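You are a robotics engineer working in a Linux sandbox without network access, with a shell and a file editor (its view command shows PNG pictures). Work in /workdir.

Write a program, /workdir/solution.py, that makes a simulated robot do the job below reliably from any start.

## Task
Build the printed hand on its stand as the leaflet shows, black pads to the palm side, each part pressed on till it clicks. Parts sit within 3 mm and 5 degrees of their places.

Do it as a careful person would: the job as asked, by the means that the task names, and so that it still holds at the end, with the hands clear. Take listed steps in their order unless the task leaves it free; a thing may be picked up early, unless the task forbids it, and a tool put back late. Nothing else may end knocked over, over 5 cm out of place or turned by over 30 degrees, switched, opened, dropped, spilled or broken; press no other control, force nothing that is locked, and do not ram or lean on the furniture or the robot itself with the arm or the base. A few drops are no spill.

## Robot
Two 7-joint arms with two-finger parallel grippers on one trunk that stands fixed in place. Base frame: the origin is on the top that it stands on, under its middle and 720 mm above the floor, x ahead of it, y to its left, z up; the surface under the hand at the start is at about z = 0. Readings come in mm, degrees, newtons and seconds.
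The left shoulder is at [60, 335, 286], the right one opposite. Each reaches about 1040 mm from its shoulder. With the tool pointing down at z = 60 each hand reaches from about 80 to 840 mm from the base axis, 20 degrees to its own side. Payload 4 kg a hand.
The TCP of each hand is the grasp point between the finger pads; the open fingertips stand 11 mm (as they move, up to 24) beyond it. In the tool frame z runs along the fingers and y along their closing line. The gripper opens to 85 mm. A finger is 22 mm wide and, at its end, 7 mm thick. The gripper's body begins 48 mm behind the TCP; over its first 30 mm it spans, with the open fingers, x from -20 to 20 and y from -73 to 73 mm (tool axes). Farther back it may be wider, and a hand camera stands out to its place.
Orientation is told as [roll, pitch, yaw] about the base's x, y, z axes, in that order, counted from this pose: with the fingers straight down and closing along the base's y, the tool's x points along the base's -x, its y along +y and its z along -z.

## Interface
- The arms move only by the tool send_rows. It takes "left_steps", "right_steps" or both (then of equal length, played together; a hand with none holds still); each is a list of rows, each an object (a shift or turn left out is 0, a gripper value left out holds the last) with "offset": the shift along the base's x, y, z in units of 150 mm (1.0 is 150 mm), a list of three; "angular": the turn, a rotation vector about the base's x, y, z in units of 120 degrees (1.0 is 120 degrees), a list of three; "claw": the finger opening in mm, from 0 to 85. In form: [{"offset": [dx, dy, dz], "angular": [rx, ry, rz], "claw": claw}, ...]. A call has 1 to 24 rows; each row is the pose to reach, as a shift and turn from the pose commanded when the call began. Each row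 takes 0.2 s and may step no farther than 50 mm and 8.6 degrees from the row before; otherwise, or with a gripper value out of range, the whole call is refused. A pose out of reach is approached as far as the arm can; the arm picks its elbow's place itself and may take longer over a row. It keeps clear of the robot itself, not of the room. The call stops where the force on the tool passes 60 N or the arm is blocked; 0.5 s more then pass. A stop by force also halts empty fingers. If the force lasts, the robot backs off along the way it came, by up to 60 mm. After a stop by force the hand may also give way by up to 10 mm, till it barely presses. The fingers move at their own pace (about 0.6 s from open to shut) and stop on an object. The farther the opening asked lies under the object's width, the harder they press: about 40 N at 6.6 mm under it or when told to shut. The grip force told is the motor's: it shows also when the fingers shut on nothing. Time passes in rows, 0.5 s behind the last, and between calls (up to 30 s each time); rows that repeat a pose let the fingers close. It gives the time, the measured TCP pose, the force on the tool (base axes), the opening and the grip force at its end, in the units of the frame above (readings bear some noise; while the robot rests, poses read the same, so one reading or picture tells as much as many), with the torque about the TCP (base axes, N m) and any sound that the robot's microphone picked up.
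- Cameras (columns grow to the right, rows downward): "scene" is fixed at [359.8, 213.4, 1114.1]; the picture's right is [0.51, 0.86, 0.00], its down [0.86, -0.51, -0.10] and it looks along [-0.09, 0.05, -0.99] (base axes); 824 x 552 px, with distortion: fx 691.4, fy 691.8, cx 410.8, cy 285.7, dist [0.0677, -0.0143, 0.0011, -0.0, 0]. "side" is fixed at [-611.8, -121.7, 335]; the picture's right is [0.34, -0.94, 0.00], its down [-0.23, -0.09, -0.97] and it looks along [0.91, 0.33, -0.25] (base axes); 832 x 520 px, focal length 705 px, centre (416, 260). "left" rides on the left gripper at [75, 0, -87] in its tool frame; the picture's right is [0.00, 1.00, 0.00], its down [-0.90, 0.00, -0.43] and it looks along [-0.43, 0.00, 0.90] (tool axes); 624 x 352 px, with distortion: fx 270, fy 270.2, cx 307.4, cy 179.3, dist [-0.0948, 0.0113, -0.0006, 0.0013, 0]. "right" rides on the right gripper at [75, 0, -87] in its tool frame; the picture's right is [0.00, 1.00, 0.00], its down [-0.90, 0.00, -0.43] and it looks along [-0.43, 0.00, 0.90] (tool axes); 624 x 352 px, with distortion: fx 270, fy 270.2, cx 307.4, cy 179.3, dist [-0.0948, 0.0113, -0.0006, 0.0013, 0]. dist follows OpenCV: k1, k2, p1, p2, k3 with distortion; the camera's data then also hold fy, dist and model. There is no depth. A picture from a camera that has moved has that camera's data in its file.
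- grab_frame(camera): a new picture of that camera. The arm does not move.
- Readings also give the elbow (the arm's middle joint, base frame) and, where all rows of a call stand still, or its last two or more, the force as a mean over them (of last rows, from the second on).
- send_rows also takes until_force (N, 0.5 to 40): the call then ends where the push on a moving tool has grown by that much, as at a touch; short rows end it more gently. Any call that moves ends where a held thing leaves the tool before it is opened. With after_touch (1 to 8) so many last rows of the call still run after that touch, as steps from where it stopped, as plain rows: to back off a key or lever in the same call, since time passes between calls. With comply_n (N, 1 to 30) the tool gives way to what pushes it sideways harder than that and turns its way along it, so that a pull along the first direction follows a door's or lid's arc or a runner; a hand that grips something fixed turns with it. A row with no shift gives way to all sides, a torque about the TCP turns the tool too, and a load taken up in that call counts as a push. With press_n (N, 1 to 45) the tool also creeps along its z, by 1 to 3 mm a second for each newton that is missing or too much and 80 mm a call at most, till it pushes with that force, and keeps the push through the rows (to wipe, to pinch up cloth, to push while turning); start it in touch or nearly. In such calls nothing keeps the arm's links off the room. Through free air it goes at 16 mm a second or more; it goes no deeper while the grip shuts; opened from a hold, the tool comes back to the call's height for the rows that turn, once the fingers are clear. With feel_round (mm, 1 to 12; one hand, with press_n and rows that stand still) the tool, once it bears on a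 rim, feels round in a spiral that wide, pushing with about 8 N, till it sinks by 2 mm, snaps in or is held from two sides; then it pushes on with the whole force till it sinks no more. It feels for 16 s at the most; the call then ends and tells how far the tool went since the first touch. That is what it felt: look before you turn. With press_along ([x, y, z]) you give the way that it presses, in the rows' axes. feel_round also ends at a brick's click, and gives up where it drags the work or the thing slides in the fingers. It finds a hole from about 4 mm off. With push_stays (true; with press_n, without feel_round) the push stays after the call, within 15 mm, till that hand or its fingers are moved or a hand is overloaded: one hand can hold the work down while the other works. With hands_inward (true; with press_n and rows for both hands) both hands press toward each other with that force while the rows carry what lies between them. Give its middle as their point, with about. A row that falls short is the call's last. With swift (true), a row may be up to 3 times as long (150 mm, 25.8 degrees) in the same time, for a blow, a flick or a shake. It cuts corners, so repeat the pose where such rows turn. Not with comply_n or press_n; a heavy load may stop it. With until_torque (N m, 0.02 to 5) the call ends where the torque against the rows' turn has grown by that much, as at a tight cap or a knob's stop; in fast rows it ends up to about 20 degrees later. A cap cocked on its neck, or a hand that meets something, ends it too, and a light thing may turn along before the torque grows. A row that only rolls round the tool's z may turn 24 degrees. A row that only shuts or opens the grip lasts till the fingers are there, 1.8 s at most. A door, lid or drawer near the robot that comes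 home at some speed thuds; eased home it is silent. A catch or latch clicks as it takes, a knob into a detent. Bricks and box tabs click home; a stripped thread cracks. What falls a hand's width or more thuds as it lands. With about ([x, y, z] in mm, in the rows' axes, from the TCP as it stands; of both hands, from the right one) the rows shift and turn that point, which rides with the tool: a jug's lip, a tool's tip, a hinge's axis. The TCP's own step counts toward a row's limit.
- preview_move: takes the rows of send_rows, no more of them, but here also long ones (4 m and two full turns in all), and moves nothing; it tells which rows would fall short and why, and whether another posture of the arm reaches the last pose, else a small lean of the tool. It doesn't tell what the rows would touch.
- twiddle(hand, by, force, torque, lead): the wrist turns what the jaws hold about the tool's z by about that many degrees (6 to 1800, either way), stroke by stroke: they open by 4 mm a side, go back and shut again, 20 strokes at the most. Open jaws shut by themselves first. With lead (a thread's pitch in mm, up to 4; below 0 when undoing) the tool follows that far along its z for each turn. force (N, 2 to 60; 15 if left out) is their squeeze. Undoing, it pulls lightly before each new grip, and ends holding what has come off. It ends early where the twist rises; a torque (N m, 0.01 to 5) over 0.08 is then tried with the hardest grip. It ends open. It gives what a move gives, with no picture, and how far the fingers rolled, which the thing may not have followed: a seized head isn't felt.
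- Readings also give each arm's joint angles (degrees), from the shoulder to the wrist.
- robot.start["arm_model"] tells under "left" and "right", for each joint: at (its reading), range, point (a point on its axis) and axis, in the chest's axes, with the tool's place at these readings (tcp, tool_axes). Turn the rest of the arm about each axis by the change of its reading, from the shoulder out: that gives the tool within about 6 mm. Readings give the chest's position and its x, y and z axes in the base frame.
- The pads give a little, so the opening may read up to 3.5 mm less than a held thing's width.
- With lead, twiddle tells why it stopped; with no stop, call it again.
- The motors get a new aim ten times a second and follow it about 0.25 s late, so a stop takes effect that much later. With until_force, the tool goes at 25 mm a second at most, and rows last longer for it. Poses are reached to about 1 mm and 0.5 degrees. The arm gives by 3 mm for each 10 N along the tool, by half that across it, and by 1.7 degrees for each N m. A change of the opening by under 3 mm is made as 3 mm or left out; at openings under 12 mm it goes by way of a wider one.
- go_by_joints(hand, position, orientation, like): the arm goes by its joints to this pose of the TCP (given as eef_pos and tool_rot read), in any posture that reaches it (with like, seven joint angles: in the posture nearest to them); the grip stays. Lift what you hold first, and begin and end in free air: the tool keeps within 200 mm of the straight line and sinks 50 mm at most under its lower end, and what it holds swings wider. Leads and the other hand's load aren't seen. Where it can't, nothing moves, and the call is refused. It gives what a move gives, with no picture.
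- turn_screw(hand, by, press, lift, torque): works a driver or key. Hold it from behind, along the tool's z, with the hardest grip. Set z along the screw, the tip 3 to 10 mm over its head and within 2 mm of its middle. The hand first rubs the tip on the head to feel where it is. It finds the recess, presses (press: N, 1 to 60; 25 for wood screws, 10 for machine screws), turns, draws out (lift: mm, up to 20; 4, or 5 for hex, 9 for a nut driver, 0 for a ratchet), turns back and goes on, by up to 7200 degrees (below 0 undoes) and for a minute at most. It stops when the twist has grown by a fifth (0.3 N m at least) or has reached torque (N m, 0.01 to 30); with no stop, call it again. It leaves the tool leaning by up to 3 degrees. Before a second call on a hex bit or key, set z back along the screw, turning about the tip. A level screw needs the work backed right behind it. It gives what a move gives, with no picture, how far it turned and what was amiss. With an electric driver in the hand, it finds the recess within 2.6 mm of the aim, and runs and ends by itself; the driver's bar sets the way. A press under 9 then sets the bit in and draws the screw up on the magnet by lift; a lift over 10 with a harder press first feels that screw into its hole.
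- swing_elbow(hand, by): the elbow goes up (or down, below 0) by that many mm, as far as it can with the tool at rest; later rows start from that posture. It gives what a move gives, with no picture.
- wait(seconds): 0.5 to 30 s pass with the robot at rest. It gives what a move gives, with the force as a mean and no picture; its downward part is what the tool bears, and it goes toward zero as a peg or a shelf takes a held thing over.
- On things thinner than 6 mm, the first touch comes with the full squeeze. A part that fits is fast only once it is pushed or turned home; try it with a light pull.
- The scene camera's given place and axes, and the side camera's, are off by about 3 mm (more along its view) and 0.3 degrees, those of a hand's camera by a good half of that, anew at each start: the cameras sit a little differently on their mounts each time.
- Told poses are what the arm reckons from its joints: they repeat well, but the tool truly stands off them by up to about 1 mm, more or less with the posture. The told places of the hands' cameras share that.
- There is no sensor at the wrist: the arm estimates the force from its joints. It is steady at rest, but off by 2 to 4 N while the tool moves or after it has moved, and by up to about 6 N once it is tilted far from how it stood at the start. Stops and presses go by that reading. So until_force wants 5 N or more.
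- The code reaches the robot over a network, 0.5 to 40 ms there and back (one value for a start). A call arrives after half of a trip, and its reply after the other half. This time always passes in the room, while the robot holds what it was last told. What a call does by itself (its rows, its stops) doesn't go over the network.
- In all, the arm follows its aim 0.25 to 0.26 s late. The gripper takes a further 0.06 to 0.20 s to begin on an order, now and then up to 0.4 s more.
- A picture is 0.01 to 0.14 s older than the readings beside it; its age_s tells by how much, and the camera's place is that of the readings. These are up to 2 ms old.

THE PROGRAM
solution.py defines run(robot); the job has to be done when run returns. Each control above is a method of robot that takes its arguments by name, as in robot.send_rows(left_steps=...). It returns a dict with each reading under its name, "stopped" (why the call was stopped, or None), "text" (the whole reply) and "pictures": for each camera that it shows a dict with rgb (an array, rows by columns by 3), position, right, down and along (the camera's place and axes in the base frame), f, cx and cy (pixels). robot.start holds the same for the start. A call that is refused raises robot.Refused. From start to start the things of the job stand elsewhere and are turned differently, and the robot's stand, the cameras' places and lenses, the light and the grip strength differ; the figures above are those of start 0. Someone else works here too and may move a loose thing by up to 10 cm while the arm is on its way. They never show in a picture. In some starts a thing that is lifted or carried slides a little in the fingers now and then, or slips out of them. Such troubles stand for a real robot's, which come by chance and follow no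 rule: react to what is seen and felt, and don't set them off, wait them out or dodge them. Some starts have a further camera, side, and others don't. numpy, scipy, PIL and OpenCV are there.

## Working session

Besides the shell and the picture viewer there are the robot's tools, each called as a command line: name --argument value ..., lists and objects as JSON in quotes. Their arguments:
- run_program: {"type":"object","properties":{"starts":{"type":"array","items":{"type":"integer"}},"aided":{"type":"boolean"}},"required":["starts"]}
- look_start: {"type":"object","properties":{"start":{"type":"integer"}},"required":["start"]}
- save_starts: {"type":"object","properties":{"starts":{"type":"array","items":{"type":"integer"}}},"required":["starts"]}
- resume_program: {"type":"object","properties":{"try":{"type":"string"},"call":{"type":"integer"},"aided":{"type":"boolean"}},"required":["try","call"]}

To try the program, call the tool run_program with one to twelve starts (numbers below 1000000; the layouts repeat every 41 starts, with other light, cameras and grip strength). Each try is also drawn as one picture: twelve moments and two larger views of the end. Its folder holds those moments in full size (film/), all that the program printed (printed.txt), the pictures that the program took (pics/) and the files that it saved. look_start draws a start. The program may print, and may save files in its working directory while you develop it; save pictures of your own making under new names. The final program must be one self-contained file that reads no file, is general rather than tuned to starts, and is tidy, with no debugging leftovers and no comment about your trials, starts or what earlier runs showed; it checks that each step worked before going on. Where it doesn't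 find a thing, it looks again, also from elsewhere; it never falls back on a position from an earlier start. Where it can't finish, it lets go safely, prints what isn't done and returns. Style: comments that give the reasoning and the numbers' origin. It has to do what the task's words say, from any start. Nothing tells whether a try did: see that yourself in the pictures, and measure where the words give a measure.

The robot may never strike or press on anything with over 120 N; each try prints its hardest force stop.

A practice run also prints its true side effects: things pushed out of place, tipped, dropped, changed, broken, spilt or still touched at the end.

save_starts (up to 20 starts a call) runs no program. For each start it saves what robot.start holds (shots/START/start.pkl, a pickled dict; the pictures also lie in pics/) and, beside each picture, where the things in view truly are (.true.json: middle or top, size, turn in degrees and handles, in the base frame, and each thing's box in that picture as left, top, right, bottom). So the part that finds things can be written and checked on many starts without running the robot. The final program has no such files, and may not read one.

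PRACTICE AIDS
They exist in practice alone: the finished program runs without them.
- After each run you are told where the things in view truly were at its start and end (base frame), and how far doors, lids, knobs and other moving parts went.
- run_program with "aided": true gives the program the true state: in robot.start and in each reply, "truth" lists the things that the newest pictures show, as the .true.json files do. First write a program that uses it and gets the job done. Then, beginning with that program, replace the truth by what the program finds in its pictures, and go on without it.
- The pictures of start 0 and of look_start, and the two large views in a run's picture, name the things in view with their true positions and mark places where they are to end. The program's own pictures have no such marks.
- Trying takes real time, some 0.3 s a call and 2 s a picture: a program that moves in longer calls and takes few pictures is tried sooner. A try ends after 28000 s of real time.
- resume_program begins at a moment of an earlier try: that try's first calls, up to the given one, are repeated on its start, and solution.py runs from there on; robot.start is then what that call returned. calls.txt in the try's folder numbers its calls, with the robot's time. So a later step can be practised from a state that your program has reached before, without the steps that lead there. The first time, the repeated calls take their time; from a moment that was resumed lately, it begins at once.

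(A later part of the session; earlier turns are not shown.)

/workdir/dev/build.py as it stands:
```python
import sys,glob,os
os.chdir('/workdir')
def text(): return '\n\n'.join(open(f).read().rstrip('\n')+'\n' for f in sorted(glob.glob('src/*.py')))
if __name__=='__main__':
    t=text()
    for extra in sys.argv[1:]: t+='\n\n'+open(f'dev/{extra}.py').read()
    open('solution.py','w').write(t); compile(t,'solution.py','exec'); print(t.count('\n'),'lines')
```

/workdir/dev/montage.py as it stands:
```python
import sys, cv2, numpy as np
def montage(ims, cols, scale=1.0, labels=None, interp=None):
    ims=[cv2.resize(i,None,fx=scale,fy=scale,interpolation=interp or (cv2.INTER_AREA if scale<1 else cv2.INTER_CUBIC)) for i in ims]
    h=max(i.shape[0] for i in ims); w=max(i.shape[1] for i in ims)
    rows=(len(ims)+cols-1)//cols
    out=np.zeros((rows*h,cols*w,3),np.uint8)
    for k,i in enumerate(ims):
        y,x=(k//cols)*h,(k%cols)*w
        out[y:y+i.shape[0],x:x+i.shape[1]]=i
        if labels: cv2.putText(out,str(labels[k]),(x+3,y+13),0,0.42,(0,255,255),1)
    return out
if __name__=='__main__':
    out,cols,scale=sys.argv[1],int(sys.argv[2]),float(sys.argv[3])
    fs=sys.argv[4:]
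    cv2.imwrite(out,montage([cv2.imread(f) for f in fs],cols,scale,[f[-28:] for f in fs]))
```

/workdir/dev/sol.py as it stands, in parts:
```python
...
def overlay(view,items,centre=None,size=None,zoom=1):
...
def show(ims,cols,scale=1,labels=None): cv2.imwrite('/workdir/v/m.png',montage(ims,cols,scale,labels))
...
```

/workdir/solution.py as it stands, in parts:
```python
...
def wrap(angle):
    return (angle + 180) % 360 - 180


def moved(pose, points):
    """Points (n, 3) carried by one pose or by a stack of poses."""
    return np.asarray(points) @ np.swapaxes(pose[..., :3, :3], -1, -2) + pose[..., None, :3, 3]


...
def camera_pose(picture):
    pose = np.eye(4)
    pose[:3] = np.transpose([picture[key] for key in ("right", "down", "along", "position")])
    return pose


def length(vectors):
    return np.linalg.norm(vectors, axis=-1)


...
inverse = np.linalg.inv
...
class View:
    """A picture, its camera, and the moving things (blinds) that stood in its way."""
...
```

```bash
cd /workdir && cat src/b_arm.py; sed -n 1,58p src/c_sight.py
```

```text
# ----------------------------------------------------------------------- arms

ROW_MM, ROW_DEGREES = 45.0, 8.2     # a little under what one row may step
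JOINT_SPARE = np.array([8, 8, 8, 2.5, 8, 4, 8])     # the elbow's stop limits the near reach


class Arm:
    """One arm: its kinematics, and the calls that move it."""

    def __init__(self, robot, side):
        self.robot, self.side = robot, side
        model = robot.start["arm_model"][side]
        chest = shift(*robot.start["chest position"])
        chest[:3, :3] = np.transpose(robot.start["chest axes"])
        self.zero, self.limits = np.array(model["at"]), np.array(model["range"])
        self.points = moved(chest, model["point"])
        self.axes = unit(np.array(model["axis"]) @ chest[:3, :3].T)
        tool = shift(*model["tcp"])
        tool[:3, :3] = Rotation.from_matrix(np.transpose(model["tool_axes"])).as_matrix()
        self.tool = chest @ tool
        self.base = self.points[0] * (1, 1, 0)
        self.outward = np.sign(self.base[1])
        self.mount = np.eye(4)      # how the hand camera truly sits on its told place
        self.stand = None           # the stand where this arm's own readings put it
        self.held, self.hold = None, np.eye(4)  # the part in the fingers; its pose in the tool
        self.sounds = []
        self.read(robot.start)
        self.aim = self.pose        # the pose last commanded, which rows count from
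        self.camera = inverse(self.pose) @ camera_pose(robot.start["pictures"][side])

    def read(self, reply):
        self.pose = shift(*reply[self.side + "_eef_pos"])
        turned = Rotation.from_euler("xyz", reply[self.side + "_tool_rot"], degrees=True)
        self.pose[:3, :3] = turned.as_matrix() @ DOWN[:3, :3]
        self.joints = np.array(reply[self.side + "_joint angles"], float)
        self.opening = reply[self.side + "_grip_width"]
        if reply.get("heard"):
            self.sounds.append(str(reply["heard"]))

    # Kinematics, each for a stack of postures or poses at once.

    def forward(self, joints):
        """Tool poses, and a point on each joint's axis and its direction."""
        frames = np.tile(np.eye(4), (len(joints), 1, 1))
        points, axes = [], []
        for angle, point, axis in zip(np.radians(joints - self.zero).T, self.points, self.axes):
            points.append(frames[:, :3, :3] @ point + frames[:, :3, 3])
            axes.append(frames[:, :3, :3] @ axis)
            step = np.tile(np.eye(4), (len(joints), 1, 1))
            step[:, :3, :3] = Rotation.from_rotvec(angle[:, None] * axis).as_matrix()
            step[:, :3, 3] = point - step[:, :3, :3] @ point
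            frames = frames @ step
        return frames @ self.tool, np.stack(points, 1), np.stack(axes, 1)

    def follow(self, joints, goals, rounds=2):
        """The postures that rows lead to: the robot moves its joints as little as it can."""
        for turn in range(rounds + 1):
            tools, points, axes = self.forward(joints)
            # 300 mm count as much as one radian.
            turns = spin_of(goals[:, :3, :3] @ tools[:, :3, :3].transpose(0, 2, 1))
            miss = np.c_[(goals - tools)[:, :3, 3] / 300, np.radians(turns)]
            if turn == rounds:
                break
            slopes = np.concatenate([np.cross(axes, tools[:, None, :3, 3] - points) / 300, axes], 2)
            normal = slopes.transpose(0, 2, 1) @ slopes + 1e-4 * np.eye(6)
            change = np.degrees(slopes @ np.linalg.solve(normal, miss[..., None]))[..., 0]
            joints = joints + change / np.maximum(1, np.abs(change).max(1, keepdims=True) / 20)
        inside = np.minimum(joints - self.limits[:, 0], self.limits[:, 1] - joints) > JOINT_SPARE
        # Under 18 degrees at the elbow the arm is all but stretched out.
        return joints, inside.all(1) & (length(miss) < 0.01) & (joints[:, 3] > 18)

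    def polar(self, poses):
        """Poses as bearing, radius and height about the arm's base, wrist twist and lean (two)."""
        out = poses[:, :3, 3] - self.base
        bearing = np.degrees(np.arctan2(out[:, 1], out[:, 0]))
        back = Rotation.from_euler("z", -bearing[:, None], degrees=True)
        axes = back.as_matrix() @ poses[:, :3, :3]
        lean = (unit(np.cross([0, 0, -1], axes[:, :, 2]))
                * np.arccos(np.clip(-axes[:, 2, 2], -1, 1))[:, None])
        twist = yaw_of(Rotation.from_rotvec(-lean).as_matrix() @ axes)
        return np.c_[bearing, length(out[:, :2]), out[:, 2], twist, np.degrees(lean[:, :2])]

    def unpolar(self, polar):
        about = Rotation.from_euler("z", polar[:, :1], degrees=True)
        lean = Rotation.from_rotvec(np.c_[polar[:, 4:], 0 * polar[:, 0]], degrees=True)
        twist = Rotation.from_euler("z", polar[:, 3:4] + 180, degrees=True)
        poses = np.tile(np.eye(4), (len(polar), 1, 1))
        poses[:, :3, :3] = (about * lean * twist).as_matrix() @ DOWN[:3, :3]
        poses[:, :3, 3] = self.base + about.apply(polar[:, [1, 1, 2]] * (1, 0, 1))
        return poses

    def posture(self, goals):
        """Elbow-up postures for these poses, and which of the poses are in reach."""
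        polar = self.polar(goals)
        hand = self.axes[0, 2]      # the two arms count their joints as mirror images
        joints = np.tile([0.0, 25, 0, 95, 0, 60, 0], (len(goals), 1))
        joints[:, 0], joints[:, 6] = hand * polar[:, 0], hand * polar[:, 3]
        first = self.polar(self.forward(joints)[0])
        first[:, [0, 3]] = polar[:, [0, 3]]
        for share in np.linspace(0, 1, 7):
            joints, good = self.follow(joints, self.unpolar(first + share * (polar - first)),
                                       4 if share == 1 else 1)
        return joints, good & (np.abs(polar[:, [0, 3]]) < 167).all(1)

    def link_balls(self, joints):
        """Balls along the upper arm (clear of its own shoulder) and the forearm."""
        points = self.forward(joints)[1]
        shoulder, elbow, wrist = points[:, 1], points[:, 3], points[:, 5]
        middles = [shoulder + k * (elbow - shoulder) for k in (0.45, 0.6, 0.8, 1)]
        middles += [elbow + k * (wrist - elbow) for k in (0.25, 0.5, 0.75, 1)]
        return np.stack(middles, 1), np.array([50, 50, 58, 74, 56, 46, 46, 56])

    def solids(self, skin, joints=None):
        """The moving links as obstacles, for the other arm or for a line of sight."""
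        tools, points, _ = self.forward((self.joints if joints is None else joints)[None])
        tool, (shoulder, elbow, wrist) = tools[0], points[0, [1, 3, 5]]
        return [rod(shoulder, elbow, 64 + skin), rod(elbow, wrist, 58 + skin),
                rod(wrist, moved(tool, [(0, 0, -110)])[0], 42 + skin),
                box(tool, (-20, -73, -100), (20, 73, 24), skin),
                box(tool, (-58, -48, -172), (100, 48, -80), skin)]

    def pillar(self, skin):
        """The fixed column, its connector box behind, and the shoulder on top.

        The robot itself keeps a hand 12 mm off the column's middle, but only 3 mm off its foot.
        """
        return [rod(self.base, self.base + (0, 0, 250), 47 + 0.6 * skin),
                rod(self.base + (0, 0, 56), self.base + (0, 0, 155), 47 + 2 * skin),
                box(shift(*self.base), (-68, -35, 0), (0, 35, 108), skin),
                rod(self.base + (0, 0, 265), self.base + (0, 0, 286), 68 + skin)]

    # Moving.

    def line(self, goal, start=None, step=ROW_MM):
        start = self.aim if start is None else start
        rows = max(length((goal - start)[:3, 3]) / step,
                   length(spin_of(goal @ inverse(start))) / ROW_DEGREES, 1)
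        return [between(start, goal, k) for k in np.linspace(0, 1, int(np.ceil(rows)) + 1)[1:]]

    def send(self, poses, opening=None, **options):
        """Runs through the poses, one a row. Tells why it ended early, if it did."""
        for first in range(0, len(poses), 24):
            rows = [{"offset": ((pose - self.aim)[:3, 3] / 150).tolist(),
                     "angular": (spin_of(pose @ inverse(self.aim)) / 120).tolist()}
                    for pose in poses[first:first + 24]]
            if opening is not None:
                rows[0]["claw"] = float(opening)
            reply = self.robot.send_rows(**{self.side + "_steps": rows}, **options)
            self.read(reply)
            ended = reply["stopped"] or next((key for key in reply if "out of reach" in key), None)
            last = poses[first:first + 24][-1]
            if ended or "press_n" in options:
                self.aim = self.pose
                return ended
            if length((last - self.pose)[:3, 3]) > 4:   # after a press, the arm's give is lost
                last = self.pose
            # Each move ends some 0.4 mm off by chance. Leaning a little towards the readings
            # averages that out, and with it what was lost of the aim at the last stop.
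            if last is not self.aim:
                self.aim = between(last, self.pose, 0.3)
        return None

    def move(self, poses, opening=None):
        ended = self.send(poses, opening)
        if ended:
            raise Setback(ended)

    def touch(self, goal, force, step=5):
        """Goes slowly towards the goal; tells whether it met something on the way."""
        ended = self.send(self.line(goal, step=step), until_force=force)
        if ended and "as much as was asked" not in ended:
            raise Setback(ended)
        return bool(ended)

    def press(self, force, seconds, **options):
        """Pushes straight down, whichever way the tool leans."""
        return self.send([self.aim] * round(seconds * 5), press_n=force, press_along=[0, 0, -1],
                         **options)

    def fingers(self, opening):
        self.send([self.aim], opening)

    def holding(self):
        """Fingers that are told to shut close up as soon as the part is gone."""
        return self.held is not None and self.opening > 5

    def clicked(self):
        return any("snap" in sound or "click" in sound for sound in self.sounds)

    def swing(self, pose, joints):
        """Goes by the joints, in halves where the robot would find the arc too wide or deep."""
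        postures = np.linspace(self.joints, joints, 9)
        tools = self.forward(postures)[0]
        places = tools[:, :3, 3]
        if (length(places - np.linspace(places[0], places[-1], 9)).max() > 160
                or places[:, 2].min() < places[[0, -1], 2].min() - 35):
            self.swing(tools[4], postures[4])
            return self.swing(pose, joints)
        turned = Rotation.from_matrix((pose @ DOWN)[:3, :3]).as_euler("xyz", degrees=True)
        reply = self.robot.go_by_joints(hand=self.side, position=pose[:3, 3].tolist(),
                                        orientation=turned.tolist(), like=joints.tolist())
        self.read(reply)
        self.aim = self.pose
        if reply["stopped"]:
            raise Setback(reply["stopped"])
        self.aim = between(pose, self.pose, 0.3)
# ---------------------------------------------------------------------- sight

# Each colour's hue once the bench is balanced to grey, and how far off it may be seen.
HUES = {"red": (3, 14), "orange": (22, 13), "yellow": (44, 15), "green": (116, 32),
        "blue": (221, 28)}


class View:
    """A picture, its camera, and the moving things (blinds) that stood in its way."""

    def __init__(self, picture, blinds=(), arm=None):
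        self.blinds, self.arm = list(blinds), arm
        self.told = camera_pose(picture)
        self.focal = np.array([picture["f"], picture.get("fy", picture["f"])], float)
        self.centre = np.array([picture["cx"], picture["cy"]], float)
        self.dist = np.array(picture.get("dist", np.zeros(5)), float)
        rgb = np.asarray(picture["rgb"], np.float32)
        some = rgb[::4, ::4].reshape(-1, 3) + 1
        some = some[some.mean(1) >= np.percentile(some.mean(1), 35)]
        # Most of any picture is grey bench or white robot, which tells the colour cast.
        self.rgb = cv2.GaussianBlur(rgb / np.median(some / some.mean(1)[:, None], 0), (0, 0), 0.7)
        self.size = np.array(rgb.shape[1::-1])
        self.channels = {}

    @property
    def pose(self):
        return self.told @ self.arm.mount if self.arm else self.told

    @property
    def exact(self):
        """Whether it is from a hand camera that has been calibrated."""
        return self.arm is not None and self.arm.stand is not None

    def channel(self, colour):
        """How much of that colour each pixel has. It mixes linearly, so blur moves no edge."""
        if colour not in self.channels:
            if colour in HUES:
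                hue, saturation, value = cv2.split(cv2.cvtColor(self.rgb, cv2.COLOR_RGB2HSV))
                near = np.clip((HUES[colour][1] - np.abs(wrap(hue - HUES[colour][0]))) / 6, 0, 1)
                self.channels[colour] = saturation * value * near
            else:
                self.channels[colour] = self.rgb.mean(2)
        return self.channels[colour]

    def pixels(self, points, pose=None):
        """Where points in the base frame show, for the camera as it stood or at `pose`."""
        seen = moved(inverse(self.pose if pose is None else pose), points)
        x, y = np.moveaxis(seen[..., :2] / np.maximum(seen[..., 2:], 1), -1, 0)
        k1, k2, p1, p2, k3 = self.dist
        r = np.minimum(x * x + y * y, 2.6)      # the lens model only holds inside the picture
        gain = 1 + r * (k1 + r * (k2 + r * k3)) + np.clip(2 * (p1 * y + p2 * x), -0.1, 0.1)
        return np.stack([x * gain + p2 * r, y * gain + p1 * r], -1) * self.focal + self.centre

    def on_level(self, pixel, z):
        """The point at that height that shows at the pixel."""
        plain = ((np.array(pixel, float) - self.centre) / self.focal)[None, None]
        way = self.pose[:3, :3] @ np.r_[cv2.undistortPoints(plain, np.eye(3), self.dist).ravel(), 1]
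        return self.pose[:3, 3] + way * (z - self.pose[2, 3]) / min(way[2], -1e-3)
```

```bash
cd /workdir/dev && export OMP_NUM_THREADS=1 OPENBLAS_NUM_THREADS=1; SRC=src_034 python fake.py 0 2>&1 | tail -1; timeout 520 python why.py $(seq 0 40) > /tmp/why.txt; awk '{print $2,$3}' /tmp/why.txt | sort | uniq -c; grep -v "built 15" /tmp/why.txt | cut -c1-200
```

```text
sol.DeadEnd: the thumb link isn't on after 12 tries
     33 built 15
```

```bash
cd /workdir/dev && export OMP_NUM_THREADS=1 OPENBLAS_NUM_THREADS=1; tail -1 /tmp/why.txt | cut -c1-30; timeout 400 python why.py $(seq 33 40) | cut -c1-40; cd .. && python dev/build.py && cp solution.py dev/solution_040.py && cp -r src src_040 && grep -c "hook" solution.py; pgrep -af "why.py|fake.py" | head -3
```

```text
32 built 15 t=495 J68 cpu=27 l
33 built 15 t=535 J66 cpu=32 r15> r15> l
34 built 15 t=546 J80 cpu=32 l15 l> r15>
35 built 15 t=592 J76 cpu=41 r15> l15> l
36 built 15 t=475 J58 cpu=18 r15>
37 built 15 t=469 J62 cpu=23 r15 l30> l1
38 built 15 t=461 J57 cpu=22 l15> l15>
39 built 15 t=556 J69 cpu=30 l15> r15> r
40 built 15 t=672 J89 cpu=43 l> l15> l> 
2027 lines
0
```

run_program --starts '[49201,49202,49206,49209,49213,49215,49219,49225,49230,49234]'

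```text
start 49201: the program ran to its end; ended at 1760 s after 672 calls; force stops 0; side effects: none; picture: runs/040_start49201/film.png
truly, at the start (base frame, mm): white palm middle [382.0, 571.0, 47.0], turned -25.0 degrees; long yellow link middle [67.0, -95.0, 21.0], turned -112.0 degrees; long green link middle [387.0, 336.0, 25.0], turned 161.0 degrees; long blue link middle [115.0, 247.0, 26.0], turned -123.0 degrees; long orange link middle [42.0, -250.0, 24.0], turned 23.0 degrees; red thumb link middle [287.0, 320.0, 22.0], turned -93.0 degrees; short yellow link middle [416.0, 268.0, 16.0], turned -81.0 degrees; short green link middle [332.0, -63.0, 18.0], turned -167.0 degrees; short blue link middle [162.0, -1.0, 19.0], turned 60.0 degrees; short orange link middle [90.0, 2.0, 18.0], turned -118.0 degrees; red thumb tip middle [293.0, 2.0, 15.0], turned 94.0 degrees; yellow fingertip middle [247.0, -43.0, 12.0], turned 29.0 degrees; green fingertip middle [71.0, 189.0, 13.0], turned 174.0 degrees; blue fingertip middle [574.0, 498.0, 13.0], turned 41.0 degrees; orange fingertip middle [273.0, 374.0, 13.0], turned -137.0 degrees; leaflet middle [578.0, 94.0, 133.0], turned -154.0 degrees
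truly, at the end (base frame, mm): white palm middle [285.0, 190.0, 73.0], turned -135.0 degrees; long yellow link middle [320.0, 225.0, 131.0], turned -135.0 degrees; long green link middle [303.0, 208.0, 135.0], turned -135.0 degrees; long blue link middle [287.0, 192.0, 136.0], turned -135.0 degrees; long orange link middle [270.0, 175.0, 134.0], turned -135.0 degrees; red thumb link middle [250.0, 155.0, 88.0], turned -136.0 degrees; short yellow link middle [320.0, 225.0, 157.0], turned -136.0 degrees; short green link middle [303.0, 208.0, 167.0], turned -135.0 degrees; short blue link middle [287.0, 192.0, 171.0], turned -135.0 degrees; short orange link middle [270.0, 175.0, 166.0], turned -135.0 degrees; red thumb tip middle [250.0, 155.0, 115.0], turned -136.0 degrees; yellow fingertip middle [320.0, 225.0, 174.0], turned -135.0 degrees; green fingertip middle [71.0, 189.0, 13.0], turned 174.0 degrees; blue fingertip middle [574.0, 498.0, 13.0], turned 41.0 degrees; orange fingertip middle [47.0, 322.0, 9.0], turned 57.0 degrees; tape roll middle [266.0, -450.0, 562.0], turned -135.0 degrees
Setback: stopped (left hand): the held thing left the tool; the commanded pose is now the measured one.
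Stopped: the orange fingertip isn't to be found.
Not pressed on: orange fingertip, green fingertip, blue fingertip.

start 49202: the program ran to its end; ended at 814 s after 409 calls; force stops 0; side effects: none; picture: runs/040_start49202/film.png
truly, at the start (base frame, mm): white palm middle [270.0, 217.0, 47.0], turned -49.0 degrees; long yellow link middle [286.0, -294.0, 21.0], turned -159.0 degrees; long green link middle [362.0, -278.0, 25.0], turned -5.0 degrees; long blue link middle [383.0, -382.0, 26.0], turned 121.0 degrees; long orange link middle [113.0, -246.0, 24.0], turned -27.0 degrees; red thumb link middle [181.0, 77.0, 22.0], turned 83.0 degrees; short yellow link middle [383.0, -147.0, 16.0], turned 97.0 degrees; short green link middle [505.0, -485.0, 18.0], turned -143.0 degrees; short blue link middle [346.0, -321.0, 19.0], turned -158.0 degrees; short orange link middle [183.0, -154.0, 18.0], turned -96.0 degrees; red thumb tip middle [395.0, -232.0, 15.0], turned 44.0 degrees; yellow fingertip middle [141.0, -289.0, 12.0], turned -51.0 degrees; green fingertip middle [359.0, 129.0, 13.0], turned 39.0 degrees; blue fingertip middle [397.0, -13.0, 13.0], turned 144.0 degrees; orange fingertip middle [264.0, 318.0, 13.0], turned -6.0 degrees; leaflet middle [568.0, -155.0, 133.0], turned -83.0 degrees
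truly, at the end (base frame, mm): white palm middle [267.0, -164.0, 73.0], turned -90.0 degrees; long yellow link middle [267.0, -115.0, 131.0], turned -90.0 degrees; long green link middle [267.0, -138.0, 135.0], turned -90.0 degrees; long blue link middle [267.0, -162.0, 136.0], turned -90.0 degrees; long orange link middle [267.0, -185.0, 134.0], turned -90.0 degrees; red thumb link middle [267.0, -214.0, 88.0], turned -91.0 degrees; short yellow link middle [267.0, -115.0, 157.0], turned -90.0 degrees; short green link middle [267.0, -138.0, 167.0], turned -90.0 degrees; short blue link middle [267.0, -162.0, 171.0], turned -90.0 degrees; short orange link middle [267.0, -185.0, 166.0], turned -90.0 degrees; red thumb tip middle [267.0, -214.0, 115.0], turned -91.0 degrees; yellow fingertip middle [267.0, -115.0, 174.0], turned -90.0 degrees; green fingertip middle [267.0, -138.0, 188.0], turned -90.0 degrees; blue fingertip middle [267.0, -162.0, 193.0], turned -90.0 degrees; orange fingertip middle [267.0, -185.0, 186.0], turned -90.0 degrees
Setback: the blue fingertip isn't where it was.
The hand is built.

start 49206: the program ran to its end; ended at 783 s after 402 calls; force stops 0; side effects: none; picture: runs/040_start49206/film.png
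truly, at the start (base frame, mm): white palm middle [175.0, 375.0, 47.0], turned -58.0 degrees; long yellow link middle [303.0, -303.0, 21.0], turned -16.0 degrees; long green link middle [292.0, 250.0, 25.0], turned 29.0 degrees; long blue link middle [274.0, -122.0, 26.0], turned -158.0 degrees; long orange link middle [153.0, -440.0, 24.0], turned 35.0 degrees; red thumb link middle [235.0, -76.0, 22.0], turned 162.0 degrees; short yellow link middle [409.0, -9.0, 16.0], turned -170.0 degrees; short green link middle [293.0, 182.0, 18.0], turned -65.0 degrees; short blue link middle [432.0, -297.0, 19.0], turned -177.0 degrees; short orange link middle [217.0, -290.0, 18.0], turned 31.0 degrees; red thumb tip middle [261.0, -362.0, 15.0], turned -52.0 degrees; yellow fingertip middle [222.0, -147.0, 12.0], turned -100.0 degrees; green fingertip middle [403.0, 181.0, 13.0], turned 28.0 degrees; blue fingertip middle [374.0, 255.0, 13.0], turned -69.0 degrees; orange fingertip middle [386.0, 67.0, 13.0], turned 49.0 degrees; leaflet middle [549.0, 51.0, 133.0], turned -90.0 degrees
truly, at the end (base frame, mm): white palm middle [267.0, 36.0, 73.0], turned -90.0 degrees; long yellow link middle [267.0, 85.0, 131.0], turned -90.0 degrees; long green link middle [267.0, 62.0, 135.0], turned -90.0 degrees; long blue link middle [267.0, 38.0, 136.0], turned -90.0 degrees; long orange link middle [267.0, 15.0, 134.0], turned -90.0 degrees; red thumb link middle [267.0, -14.0, 88.0], turned -89.0 degrees; short yellow link middle [267.0, 85.0, 157.0], turned -90.0 degrees; short green link middle [267.0, 62.0, 167.0], turned -90.0 degrees; short blue link middle [267.0, 38.0, 171.0], turned -90.0 degrees; short orange link middle [267.0, 15.0, 166.0], turned -90.0 degrees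; red thumb tip middle [267.0, -14.0, 115.0], turned -90.0 degrees; yellow fingertip middle [267.0, 85.0, 174.0], turned -90.0 degrees; green fingertip middle [267.0, 62.0, 188.0], turned -90.0 degrees; blue fingertip middle [267.0, 38.0, 193.0], turned -90.0 degrees; orange fingertip middle [267.0, 15.0, 186.0], turned -90.0 degrees
The hand is built.

start 49209: the program ran to its end; ended at 904 s after 474 calls; force stops 0; side effects: none; picture: runs/040_start49209/film.png
truly, at the start (base frame, mm): white palm middle [376.0, 453.0, 47.0], turned 149.0 degrees; long yellow link middle [365.0, 275.0, 21.0], turned 59.0 degrees; long green link middle [298.0, 77.0, 25.0], turned 19.0 degrees; long blue link middle [217.0, 126.0, 26.0], turned 136.0 degrees; long orange link middle [100.0, -207.0, 24.0], turned 21.0 degrees; red thumb link middle [378.0, 152.0, 22.0], turned -64.0 degrees; short yellow link middle [579.0, 406.0, 16.0], turned -166.0 degrees; short green link middle [245.0, -79.0, 18.0], turned -140.0 degrees; short blue link middle [328.0, 365.0, 19.0], turned 103.0 degrees; short orange link middle [173.0, 81.0, 18.0], turned 80.0 degrees; red thumb tip middle [39.0, 149.0, 15.0], turned 31.0 degrees; yellow fingertip middle [165.0, -116.0, 12.0], turned 118.0 degrees; green fingertip middle [259.0, 478.0, 13.0], turned -157.0 degrees; blue fingertip middle [498.0, 421.0, 13.0], turned 12.0 degrees; orange fingertip middle [216.0, 245.0, 13.0], turned 73.0 degrees; leaflet middle [504.0, 22.0, 133.0], turned -129.0 degrees
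truly, at the end (base frame, mm): white palm middle [285.0, 190.0, 73.0], turned -135.0 degrees; long yellow link middle [320.0, 225.0, 131.0], turned -135.0 degrees; long green link middle [303.0, 208.0, 135.0], turned -135.0 degrees; long blue link middle [287.0, 192.0, 136.0], turned -135.0 degrees; long orange link middle [270.0, 175.0, 134.0], turned -136.0 degrees; red thumb link middle [250.0, 155.0, 88.0], turned -135.0 degrees; short yellow link middle [320.0, 225.0, 157.0], turned -135.0 degrees; short green link middle [303.0, 208.0, 167.0], turned -135.0 degrees; short blue link middle [287.0, 192.0, 171.0], turned -135.0 degrees; short orange link middle [270.0, 175.0, 166.0], turned -135.0 degrees; red thumb tip middle [250.0, 155.0, 115.0], turned -135.0 degrees; yellow fingertip middle [320.0, 225.0, 174.0], turned -136.0 degrees; green fingertip middle [303.0, 208.0, 188.0], turned -135.0 degrees; blue fingertip middle [287.0, 192.0, 193.0], turned -135.0 degrees; orange fingertip middle [270.0, 175.0, 186.0], turned -136.0 degrees; leaflet middle [504.0, 22.0, 133.0], turned -129.0 degrees
Setback: stopped (left hand): the held thing left the tool; the commanded pose is now the measured one.
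The hand is built.

start 49213: the program ran to its end; ended at 834 s after 414 calls; force stops 0; side effects: none; picture: runs/040_start49213/film.png
truly, at the start (base frame, mm): white palm middle [153.0, -190.0, 47.0], turned -58.0 degrees; long yellow link middle [429.0, -548.0, 21.0], turned 7.0 degrees; long green link middle [91.0, -46.0, 25.0], turned -134.0 degrees; long blue link middle [394.0, -492.0, 26.0], turned -2.0 degrees; long orange link middle [470.0, -280.0, 24.0], turned 14.0 degrees; red thumb link middle [371.0, -358.0, 22.0], turned -68.0 degrees; short yellow link middle [285.0, -130.0, 16.0], turned -178.0 degrees; short green link middle [590.0, -429.0, 18.0], turned -11.0 degrees; short blue link middle [364.0, -434.0, 19.0], turned -149.0 degrees; short orange link middle [564.0, -519.0, 18.0], turned -56.0 degrees; red thumb tip middle [495.0, -483.0, 15.0], turned 117.0 degrees; yellow fingertip middle [480.0, -388.0, 12.0], turned 57.0 degrees; green fingertip middle [390.0, -204.0, 13.0], turned -75.0 degrees; blue fingertip middle [303.0, -387.0, 13.0], turned -86.0 degrees; orange fingertip middle [209.0, 129.0, 13.0], turned 120.0 degrees; leaflet middle [481.0, -40.0, 133.0], turned -36.0 degrees
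truly, at the end (base frame, mm): white palm middle [305.0, -281.0, 73.0], turned -45.0 degrees; long yellow link middle [270.0, -246.0, 131.0], turned -45.0 degrees; long green link middle [287.0, -262.0, 135.0], turned -45.0 degrees; long blue link middle [303.0, -279.0, 136.0], turned -46.0 degrees; long orange link middle [320.0, -296.0, 134.0], turned -45.0 degrees; red thumb link middle [340.0, -316.0, 88.0], turned -45.0 degrees; short yellow link middle [270.0, -246.0, 157.0], turned -45.0 degrees; short green link middle [287.0, -262.0, 167.0], turned -45.0 degrees; short blue link middle [303.0, -279.0, 171.0], turned -45.0 degrees; short orange link middle [320.0, -296.0, 166.0], turned -45.0 degrees; red thumb tip middle [340.0, -316.0, 115.0], turned -45.0 degrees; yellow fingertip middle [270.0, -246.0, 174.0], turned -45.0 degrees; green fingertip middle [287.0, -262.0, 188.0], turned -44.0 degrees; blue fingertip middle [303.0, -279.0, 193.0], turned -45.0 degrees; orange fingertip middle [320.0, -296.0, 186.0], turned -45.0 degrees; leaflet middle [481.0, -40.0, 133.0], turned -36.0 degrees
The hand is built.

start 49215: the program ran to its end; ended at 849 s after 420 calls; force stops 0; side effects: none; picture: runs/040_start49215/film.png
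truly, at the start (base frame, mm): white palm middle [372.0, 261.0, 47.0], turned -88.0 degrees; long yellow link middle [388.0, -286.0, 21.0], turned -172.0 degrees; long green link middle [380.0, -190.0, 25.0], turned -3.0 degrees; long blue link middle [276.0, -344.0, 26.0], turned -100.0 degrees; long orange link middle [305.0, -492.0, 24.0], turned -157.0 degrees; red thumb link middle [231.0, -41.0, 22.0], turned -176.0 degrees; short yellow link middle [117.0, 252.0, 16.0], turned 86.0 degrees; short green link middle [345.0, -379.0, 18.0], turned 17.0 degrees; short blue link middle [130.0, -236.0, 19.0], turned -169.0 degrees; short orange link middle [213.0, -328.0, 18.0], turned 174.0 degrees; red thumb tip middle [177.0, -402.0, 15.0], turned 31.0 degrees; yellow fingertip middle [379.0, -132.0, 12.0], turned 152.0 degrees; green fingertip middle [256.0, -247.0, 13.0], turned 84.0 degrees; blue fingertip middle [180.0, -61.0, 13.0], turned 55.0 degrees; orange fingertip middle [377.0, -327.0, 13.0], turned 153.0 degrees; leaflet middle [532.0, -41.0, 133.0], turned -96.0 degrees
truly, at the end (base frame, mm): white palm middle [267.0, -164.0, 73.0], turned -90.0 degrees; long yellow link middle [267.0, -115.0, 131.0], turned -90.0 degrees; long green link middle [267.0, -138.0, 135.0], turned -89.0 degrees; long blue link middle [267.0, -162.0, 136.0], turned -90.0 degrees; long orange link middle [267.0, -185.0, 134.0], turned -90.0 degrees; red thumb link middle [267.0, -214.0, 88.0], turned -89.0 degrees; short yellow link middle [267.0, -115.0, 157.0], turned -90.0 degrees; short green link middle [267.0, -138.0, 167.0], turned -90.0 degrees; short blue link middle [267.0, -162.0, 171.0], turned -91.0 degrees; short orange link middle [267.0, -185.0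, 166.0], turned -90.0 degrees; red thumb tip middle [267.0, -214.0, 115.0], turned -89.0 degrees; yellow fingertip middle [267.0, -115.0, 174.0], turned -90.0 degrees; green fingertip middle [267.0, -138.0, 188.0], turned -90.0 degrees; blue fingertip middle [267.0, -162.0, 193.0], turned -90.0 degrees; orange fingertip middle [267.0, -185.0, 186.0], turned -89.0 degrees
The hand is built.

start 49219: the program ran to its end; ended at 990 s after 502 calls; force stops 0; side effects: none; picture: runs/040_start49219/film.png
truly, at the start (base frame, mm): white palm middle [264.0, 251.0, 47.0], turned -6.0 degrees; long yellow link middle [279.0, 196.0, 21.0], turned 46.0 degrees; long green link middle [200.0, 23.0, 25.0], turned -138.0 degrees; long blue link middle [273.0, 104.0, 26.0], turned -97.0 degrees; long orange link middle [134.0, -413.0, 24.0], turned 169.0 degrees; red thumb link middle [353.0, 99.0, 22.0], turned 57.0 degrees; short yellow link middle [10.0, 265.0, 16.0], turned -161.0 degrees; short green link middle [217.0, -238.0, 18.0], turned 41.0 degrees; short blue link middle [79.0, -37.0, 19.0], turned 97.0 degrees; short orange link middle [124.0, -125.0, 18.0], turned 138.0 degrees; red thumb tip middle [217.0, -32.0, 15.0], turned -140.0 degrees; yellow fingertip middle [293.0, -146.0, 12.0], turned -92.0 degrees; green fingertip middle [261.0, 320.0, 13.0], turned 3.0 degrees; blue fingertip middle [26.0, 173.0, 13.0], turned 24.0 degrees; orange fingertip middle [141.0, 175.0, 13.0], turned 60.0 degrees; leaflet middle [505.0, 105.0, 133.0], turned -97.0 degrees
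truly, at the end (base frame, mm): white palm middle [217.0, 86.0, 73.0], turned -90.0 degrees; long yellow link middle [217.0, 135.0, 131.0], turned -90.0 degrees; long green link middle [217.0, 112.0, 135.0], turned -90.0 degrees; long blue link middle [217.0, 88.0, 136.0], turned -91.0 degrees; long orange link middle [217.0, 65.0, 134.0], turned -90.0 degrees; red thumb link middle [217.0, 36.0, 88.0], turned -90.0 degrees; short yellow link middle [217.0, 135.0, 157.0], turned -90.0 degrees; short green link middle [217.0, 112.0, 167.0], turned -90.0 degrees; short blue link middle [217.0, 88.0, 171.0], turned -90.0 degrees; short orange link middle [217.0, 65.0, 166.0], turned -90.0 degrees; red thumb tip middle [217.0, 36.0, 115.0], turned -90.0 degrees; yellow fingertip middle [217.0, 135.0, 174.0], turned -91.0 degrees; green fingertip middle [217.0, 112.0, 188.0], turned -90.0 degrees; blue fingertip middle [217.0, 88.0, 193.0], turned -90.0 degrees; orange fingertip middle [217.0, 65.0, 186.0], turned -90.0 degrees
The hand is built.

start 49225: the program ran to its end; ended at 863 s after 418 calls; force stops 0; side effects: none; picture: runs/040_start49225/film.png
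truly, at the start (base frame, mm): white palm middle [450.0, 300.0, 47.0], turned -118.0 degrees; long yellow link middle [318.0, 313.0, 21.0], turned -86.0 degrees; long green link middle [363.0, 146.0, 25.0], turned 112.0 degrees; long blue link middle [105.0, -144.0, 26.0], turned -69.0 degrees; long orange link middle [168.0, 112.0, 24.0], turned 12.0 degrees; red thumb link middle [295.0, 102.0, 22.0], turned 165.0 degrees; short yellow link middle [428.0, 359.0, 16.0], turned 129.0 degrees; short green link middle [115.0, 238.0, 18.0], turned 23.0 degrees; short blue link middle [42.0, -149.0, 19.0], turned -151.0 degrees; short orange link middle [136.0, -30.0, 18.0], turned 34.0 degrees; red thumb tip middle [114.0, 45.0, 15.0], turned 133.0 degrees; yellow fingertip middle [-29.0, 70.0, 12.0], turned 167.0 degrees; green fingertip middle [426.0, 199.0, 13.0], turned -145.0 degrees; blue fingertip middle [263.0, 493.0, 13.0], turned 130.0 degrees; orange fingertip middle [596.0, 312.0, 13.0], turned -104.0 degrees; leaflet middle [471.0, -28.0, 133.0], turned -122.0 degrees
truly, at the end (base frame, mm): white palm middle [285.0, 190.0, 73.0], turned -135.0 degrees; long yellow link middle [320.0, 225.0, 131.0], turned -135.0 degrees; long green link middle [303.0, 208.0, 135.0], turned -135.0 degrees; long blue link middle [287.0, 192.0, 136.0], turned -135.0 degrees; long orange link middle [270.0, 175.0, 134.0], turned -134.0 degrees; red thumb link middle [250.0, 155.0, 88.0], turned -135.0 degrees; short yellow link middle [320.0, 225.0, 157.0], turned -135.0 degrees; short green link middle [303.0, 208.0, 167.0], turned -135.0 degrees; short blue link middle [287.0, 192.0, 171.0], turned -135.0 degrees; short orange link middle [270.0, 175.0, 166.0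], turned -135.0 degrees; red thumb tip middle [250.0, 155.0, 115.0], turned -135.0 degrees; yellow fingertip middle [320.0, 225.0, 174.0], turned -136.0 degrees; green fingertip middle [303.0, 208.0, 188.0], turned -135.0 degrees; blue fingertip middle [287.0, 192.0, 193.0], turned -135.0 degrees; orange fingertip middle [270.0, 175.0, 186.0], turned -135.0 degrees; leaflet middle [471.0, -28.0, 133.0], turned -122.0 degrees
The hand is built.

start 49230: the program ran to its end; ended at 931 s after 474 calls; force stops 0; side effects: none; picture: runs/040_start49230/film.png
truly, at the start (base frame, mm): white palm middle [237.0, 353.0, 47.0], turned -122.0 degrees; long yellow link middle [288.0, 73.0, 21.0], turned 42.0 degrees; long green link middle [283.0, 25.0, 25.0], turned -139.0 degrees; long blue link middle [203.0, -286.0, 26.0], turned 7.0 degrees; long orange link middle [171.0, -383.0, 24.0], turned 99.0 degrees; red thumb link middle [96.0, -16.0, 22.0], turned -64.0 degrees; short yellow link middle [328.0, 44.0, 16.0], turned 169.0 degrees; short green link middle [105.0, -88.0, 18.0], turned -72.0 degrees; short blue link middle [243.0, -5.0, 19.0], turned -180.0 degrees; short orange link middle [84.0, -179.0, 18.0], turned -62.0 degrees; red thumb tip middle [298.0, -177.0, 15.0], turned 118.0 degrees; yellow fingertip middle [256.0, -366.0, 12.0], turned 52.0 degrees; green fingertip middle [240.0, 36.0, 13.0], turned -177.0 degrees; blue fingertip middle [177.0, -8.0, 13.0], turned -66.0 degrees; orange fingertip middle [155.0, -213.0, 13.0], turned -158.0 degrees; leaflet middle [516.0, -83.0, 133.0], turned -103.0 degrees
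truly, at the end (base frame, mm): white palm middle [217.0, -114.0, 73.0], turned -90.0 degrees; long yellow link middle [217.0, -65.0, 131.0], turned -90.0 degrees; long green link middle [217.0, -88.0, 135.0], turned -90.0 degrees; long blue link middle [217.0, -112.0, 136.0], turned -91.0 degrees; long orange link middle [217.0, -135.0, 134.0], turned -90.0 degrees; red thumb link middle [217.0, -164.0, 88.0], turned -90.0 degrees; short yellow link middle [217.0, -65.0, 157.0], turned -90.0 degrees; short green link middle [217.0, -88.0, 167.0], turned -90.0 degrees; short blue link middle [217.0, -112.0, 171.0], turned -90.0 degrees; short orange link middle [217.0, -135.0, 166.0], turned -90.0 degrees; red thumb tip middle [217.0, -164.0, 115.0], turned -90.0 degrees; yellow fingertip middle [217.0, -65.0, 174.0], turned -90.0 degrees; green fingertip middle [217.0, -88.0, 188.0], turned -90.0 degrees; blue fingertip middle [217.0, -112.0, 193.0], turned -90.0 degrees; orange fingertip middle [217.0, -135.0, 186.0], turned -90.0 degrees
Setback: stopped (right hand): the held thing left the tool; the commanded pose is now the measured one.
The hand is built.

start 49234: the program ran to its end; ended at 940 s after 477 calls; force stops 0; side effects: none; picture: runs/040_start49234/film.png
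truly, at the start (base frame, mm): white palm middle [278.0, 565.0, 47.0], turned -69.0 degrees; long yellow link middle [153.0, -204.0, 21.0], turned 135.0 degrees; long green link middle [292.0, 278.0, 25.0], turned -5.0 degrees; long blue link middle [270.0, 31.0, 26.0], turned -127.0 degrees; long orange link middle [14.0, 75.0, 24.0], turned 168.0 degrees; red thumb link middle [338.0, 381.0, 22.0], turned 90.0 degrees; short yellow link middle [237.0, 301.0, 16.0], turned 98.0 degrees; short green link middle [242.0, 75.0, 18.0], turned -26.0 degrees; short blue link middle [104.0, 182.0, 19.0], turned 11.0 degrees; short orange link middle [102.0, 138.0, 18.0], turned -43.0 degrees; red thumb tip middle [186.0, -61.0, 15.0], turned -37.0 degrees; yellow fingertip middle [318.0, -145.0, 12.0], turned -117.0 degrees; green fingertip middle [186.0, 305.0, 13.0], turned -26.0 degrees; blue fingertip middle [124.0, 406.0, 13.0], turned 79.0 degrees; orange fingertip middle [287.0, 68.0, 13.0], turned 179.0 degrees; leaflet middle [496.0, 137.0, 133.0], turned -90.0 degrees
truly, at the end (base frame, mm): white palm middle [217.0, 186.0, 73.0], turned -90.0 degrees; long yellow link middle [217.0, 235.0, 131.0], turned -90.0 degrees; long green link middle [217.0, 212.0, 135.0], turned -90.0 degrees; long blue link middle [217.0, 188.0, 136.0], turned -90.0 degrees; long orange link middle [217.0, 165.0, 134.0], turned -90.0 degrees; red thumb link middle [217.0, 136.0, 88.0], turned -90.0 degrees; short yellow link middle [217.0, 235.0, 157.0], turned -90.0 degrees; short green link middle [217.0, 212.0, 167.0], turned -90.0 degrees; short blue link middle [217.0, 188.0, 171.0], turned -90.0 degrees; short orange link middle [217.0, 165.0, 166.0], turned -90.0 degrees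; red thumb tip middle [217.0, 136.0, 115.0], turned -91.0 degrees; yellow fingertip middle [217.0, 235.0, 174.0], turned -90.0 degrees; green fingertip middle [217.0, 212.0, 188.0], turned -90.0 degrees; blue fingertip middle [217.0, 188.0, 193.0], turned -90.0 degrees; orange fingertip middle [217.0, 165.0, 186.0], turned -90.0 degrees
Setback: stopped (right hand): the held thing left the tool; the commanded pose is now the measured one.
The hand is built.
```

```bash
cd /workdir; cmp solution.py dev/solution_040.py && echo same; cd dev; export OMP_NUM_THREADS=1; cat > t_40.py <<'E'
from sol import *
c=np.array([47,322,9.]); L=[]
F=sorted(glob.glob('/workdir/runs/040_start49201/pics/*.png'),key=lambda f:int(os.path.basename(f).split('_')[0]))[-125:]
for f in F:
    j=json.load(open(f[:-4]+'.json')); j=j.get('camera',j) if isinstance(j.get('camera'),dict) else j
    if 'scene' in f: continue
    cam=camera_pose(j); p=moved(inverse(cam),[c])[0]
    if p[2]>0 and abs(p[0]/p[2])<.9 and abs(p[1]/p[2])<.45: L.append((length(p),f,j,np.degrees(np.arctan2(*(cam[:3,3]-c)[1::-1]))))
print(len(L)); ims=[];labs=[];seen=[]
for d,f,j,a in sorted(L,key=lambda x:x[0]):
    if all(abs(wrap(a-s))>18 for s in seen) and len(ims)<4:
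        seen.append(a); v=View(dict(j,rgb=cv2.imread(f)[...,::-1])); im=overlay(v,[],c,240,1.5); cv2.circle(im,(180,180),10,(0,0,255),1); ims.append(im); labs.append(f'{os.path.basename(f)} {d:.0f} az{a:.0f}')
show(ims,4,1,labs)
E
python t_40.py
```

```text
sameTraceback (most recent call last):
  File "/workdir/dev/t_40.py", line 3, in <module>
    F=sorted(glob.glob('/workdir/runs/040_start49201/pics/*.png'),key=lambda f:int(os.path.basename(f).split('_')[0]))[-125:]
      ~~~~~~^^^^^^^^^^^^^^^^^^^^^^^^^^^^^^^^^^^^^^^^^^^^^^^^^^^^^^^^^^^^^^^^^^^^^^^^^^^^^^^^^^^^^^^^^^^^^^^^^^^^^^^^^^
  File "/workdir/dev/t_40.py", line 3, in <lambda>
    F=sorted(glob.glob('/workdir/runs/040_start49201/pics/*.png'),key=lambda f:int(os.path.basename(f).split('_')[0]))[-125:]
                                                                                   ^^
NameError: name 'os' is not defined. Did you forget to import 'os'?
```

View /workdir/v/m.png

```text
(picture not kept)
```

View /workdir/runs/040_start49234/film.png

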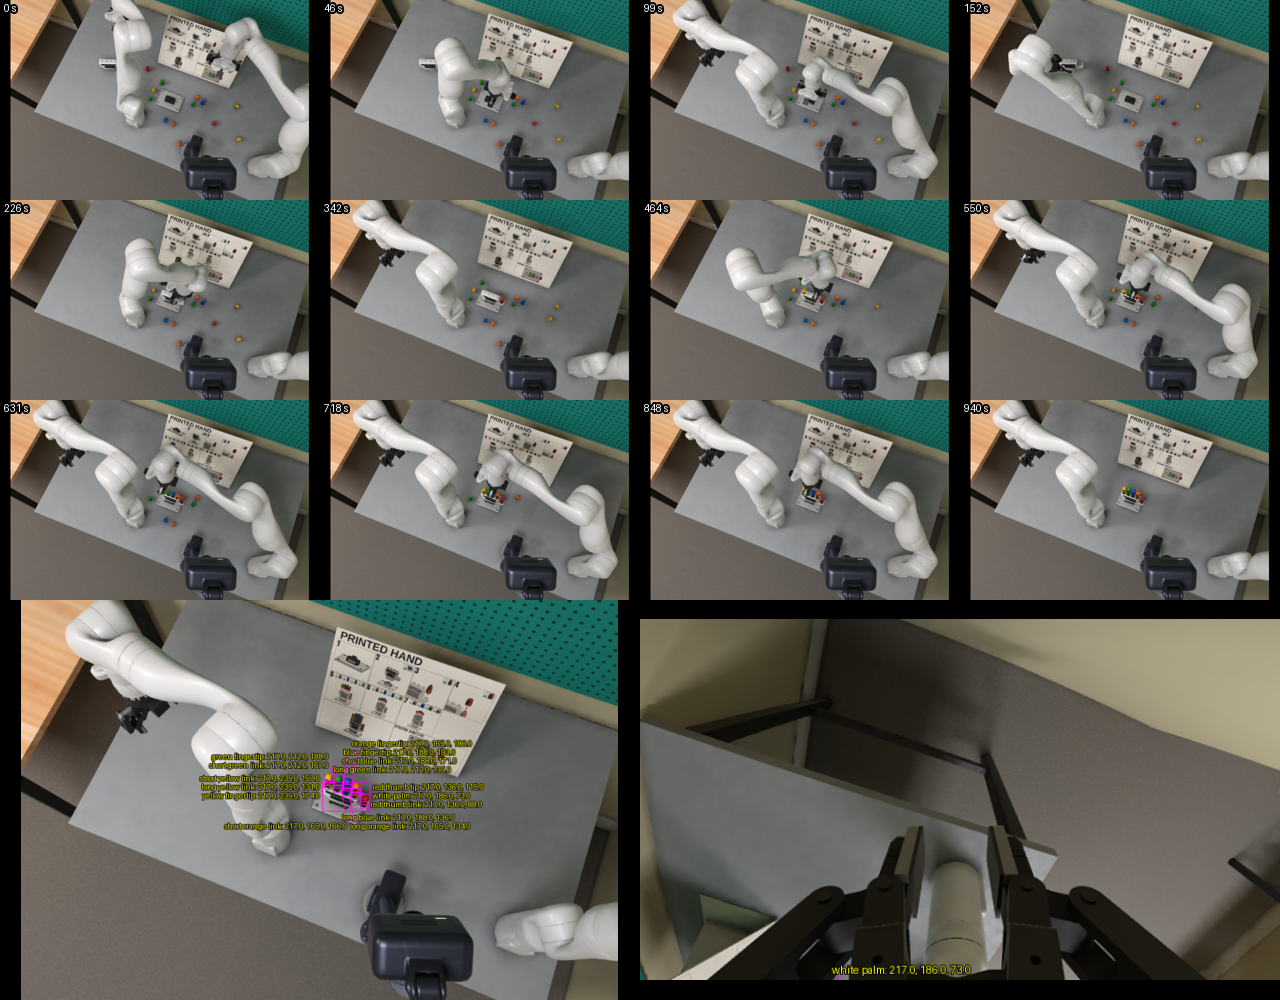

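```bash
cd /workdir/dev; export OMP_NUM_THREADS=1; sed -i '1a import os' t_40.py && python t_40.py && cp ../v/m.png ../v/fail49201.png
```

```text
22
```

View /workdir/v/fail49201.png

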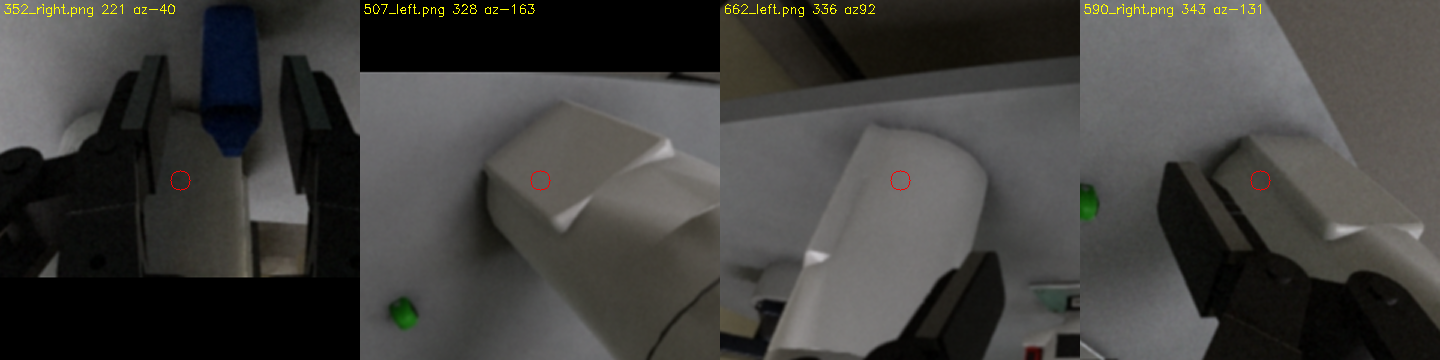

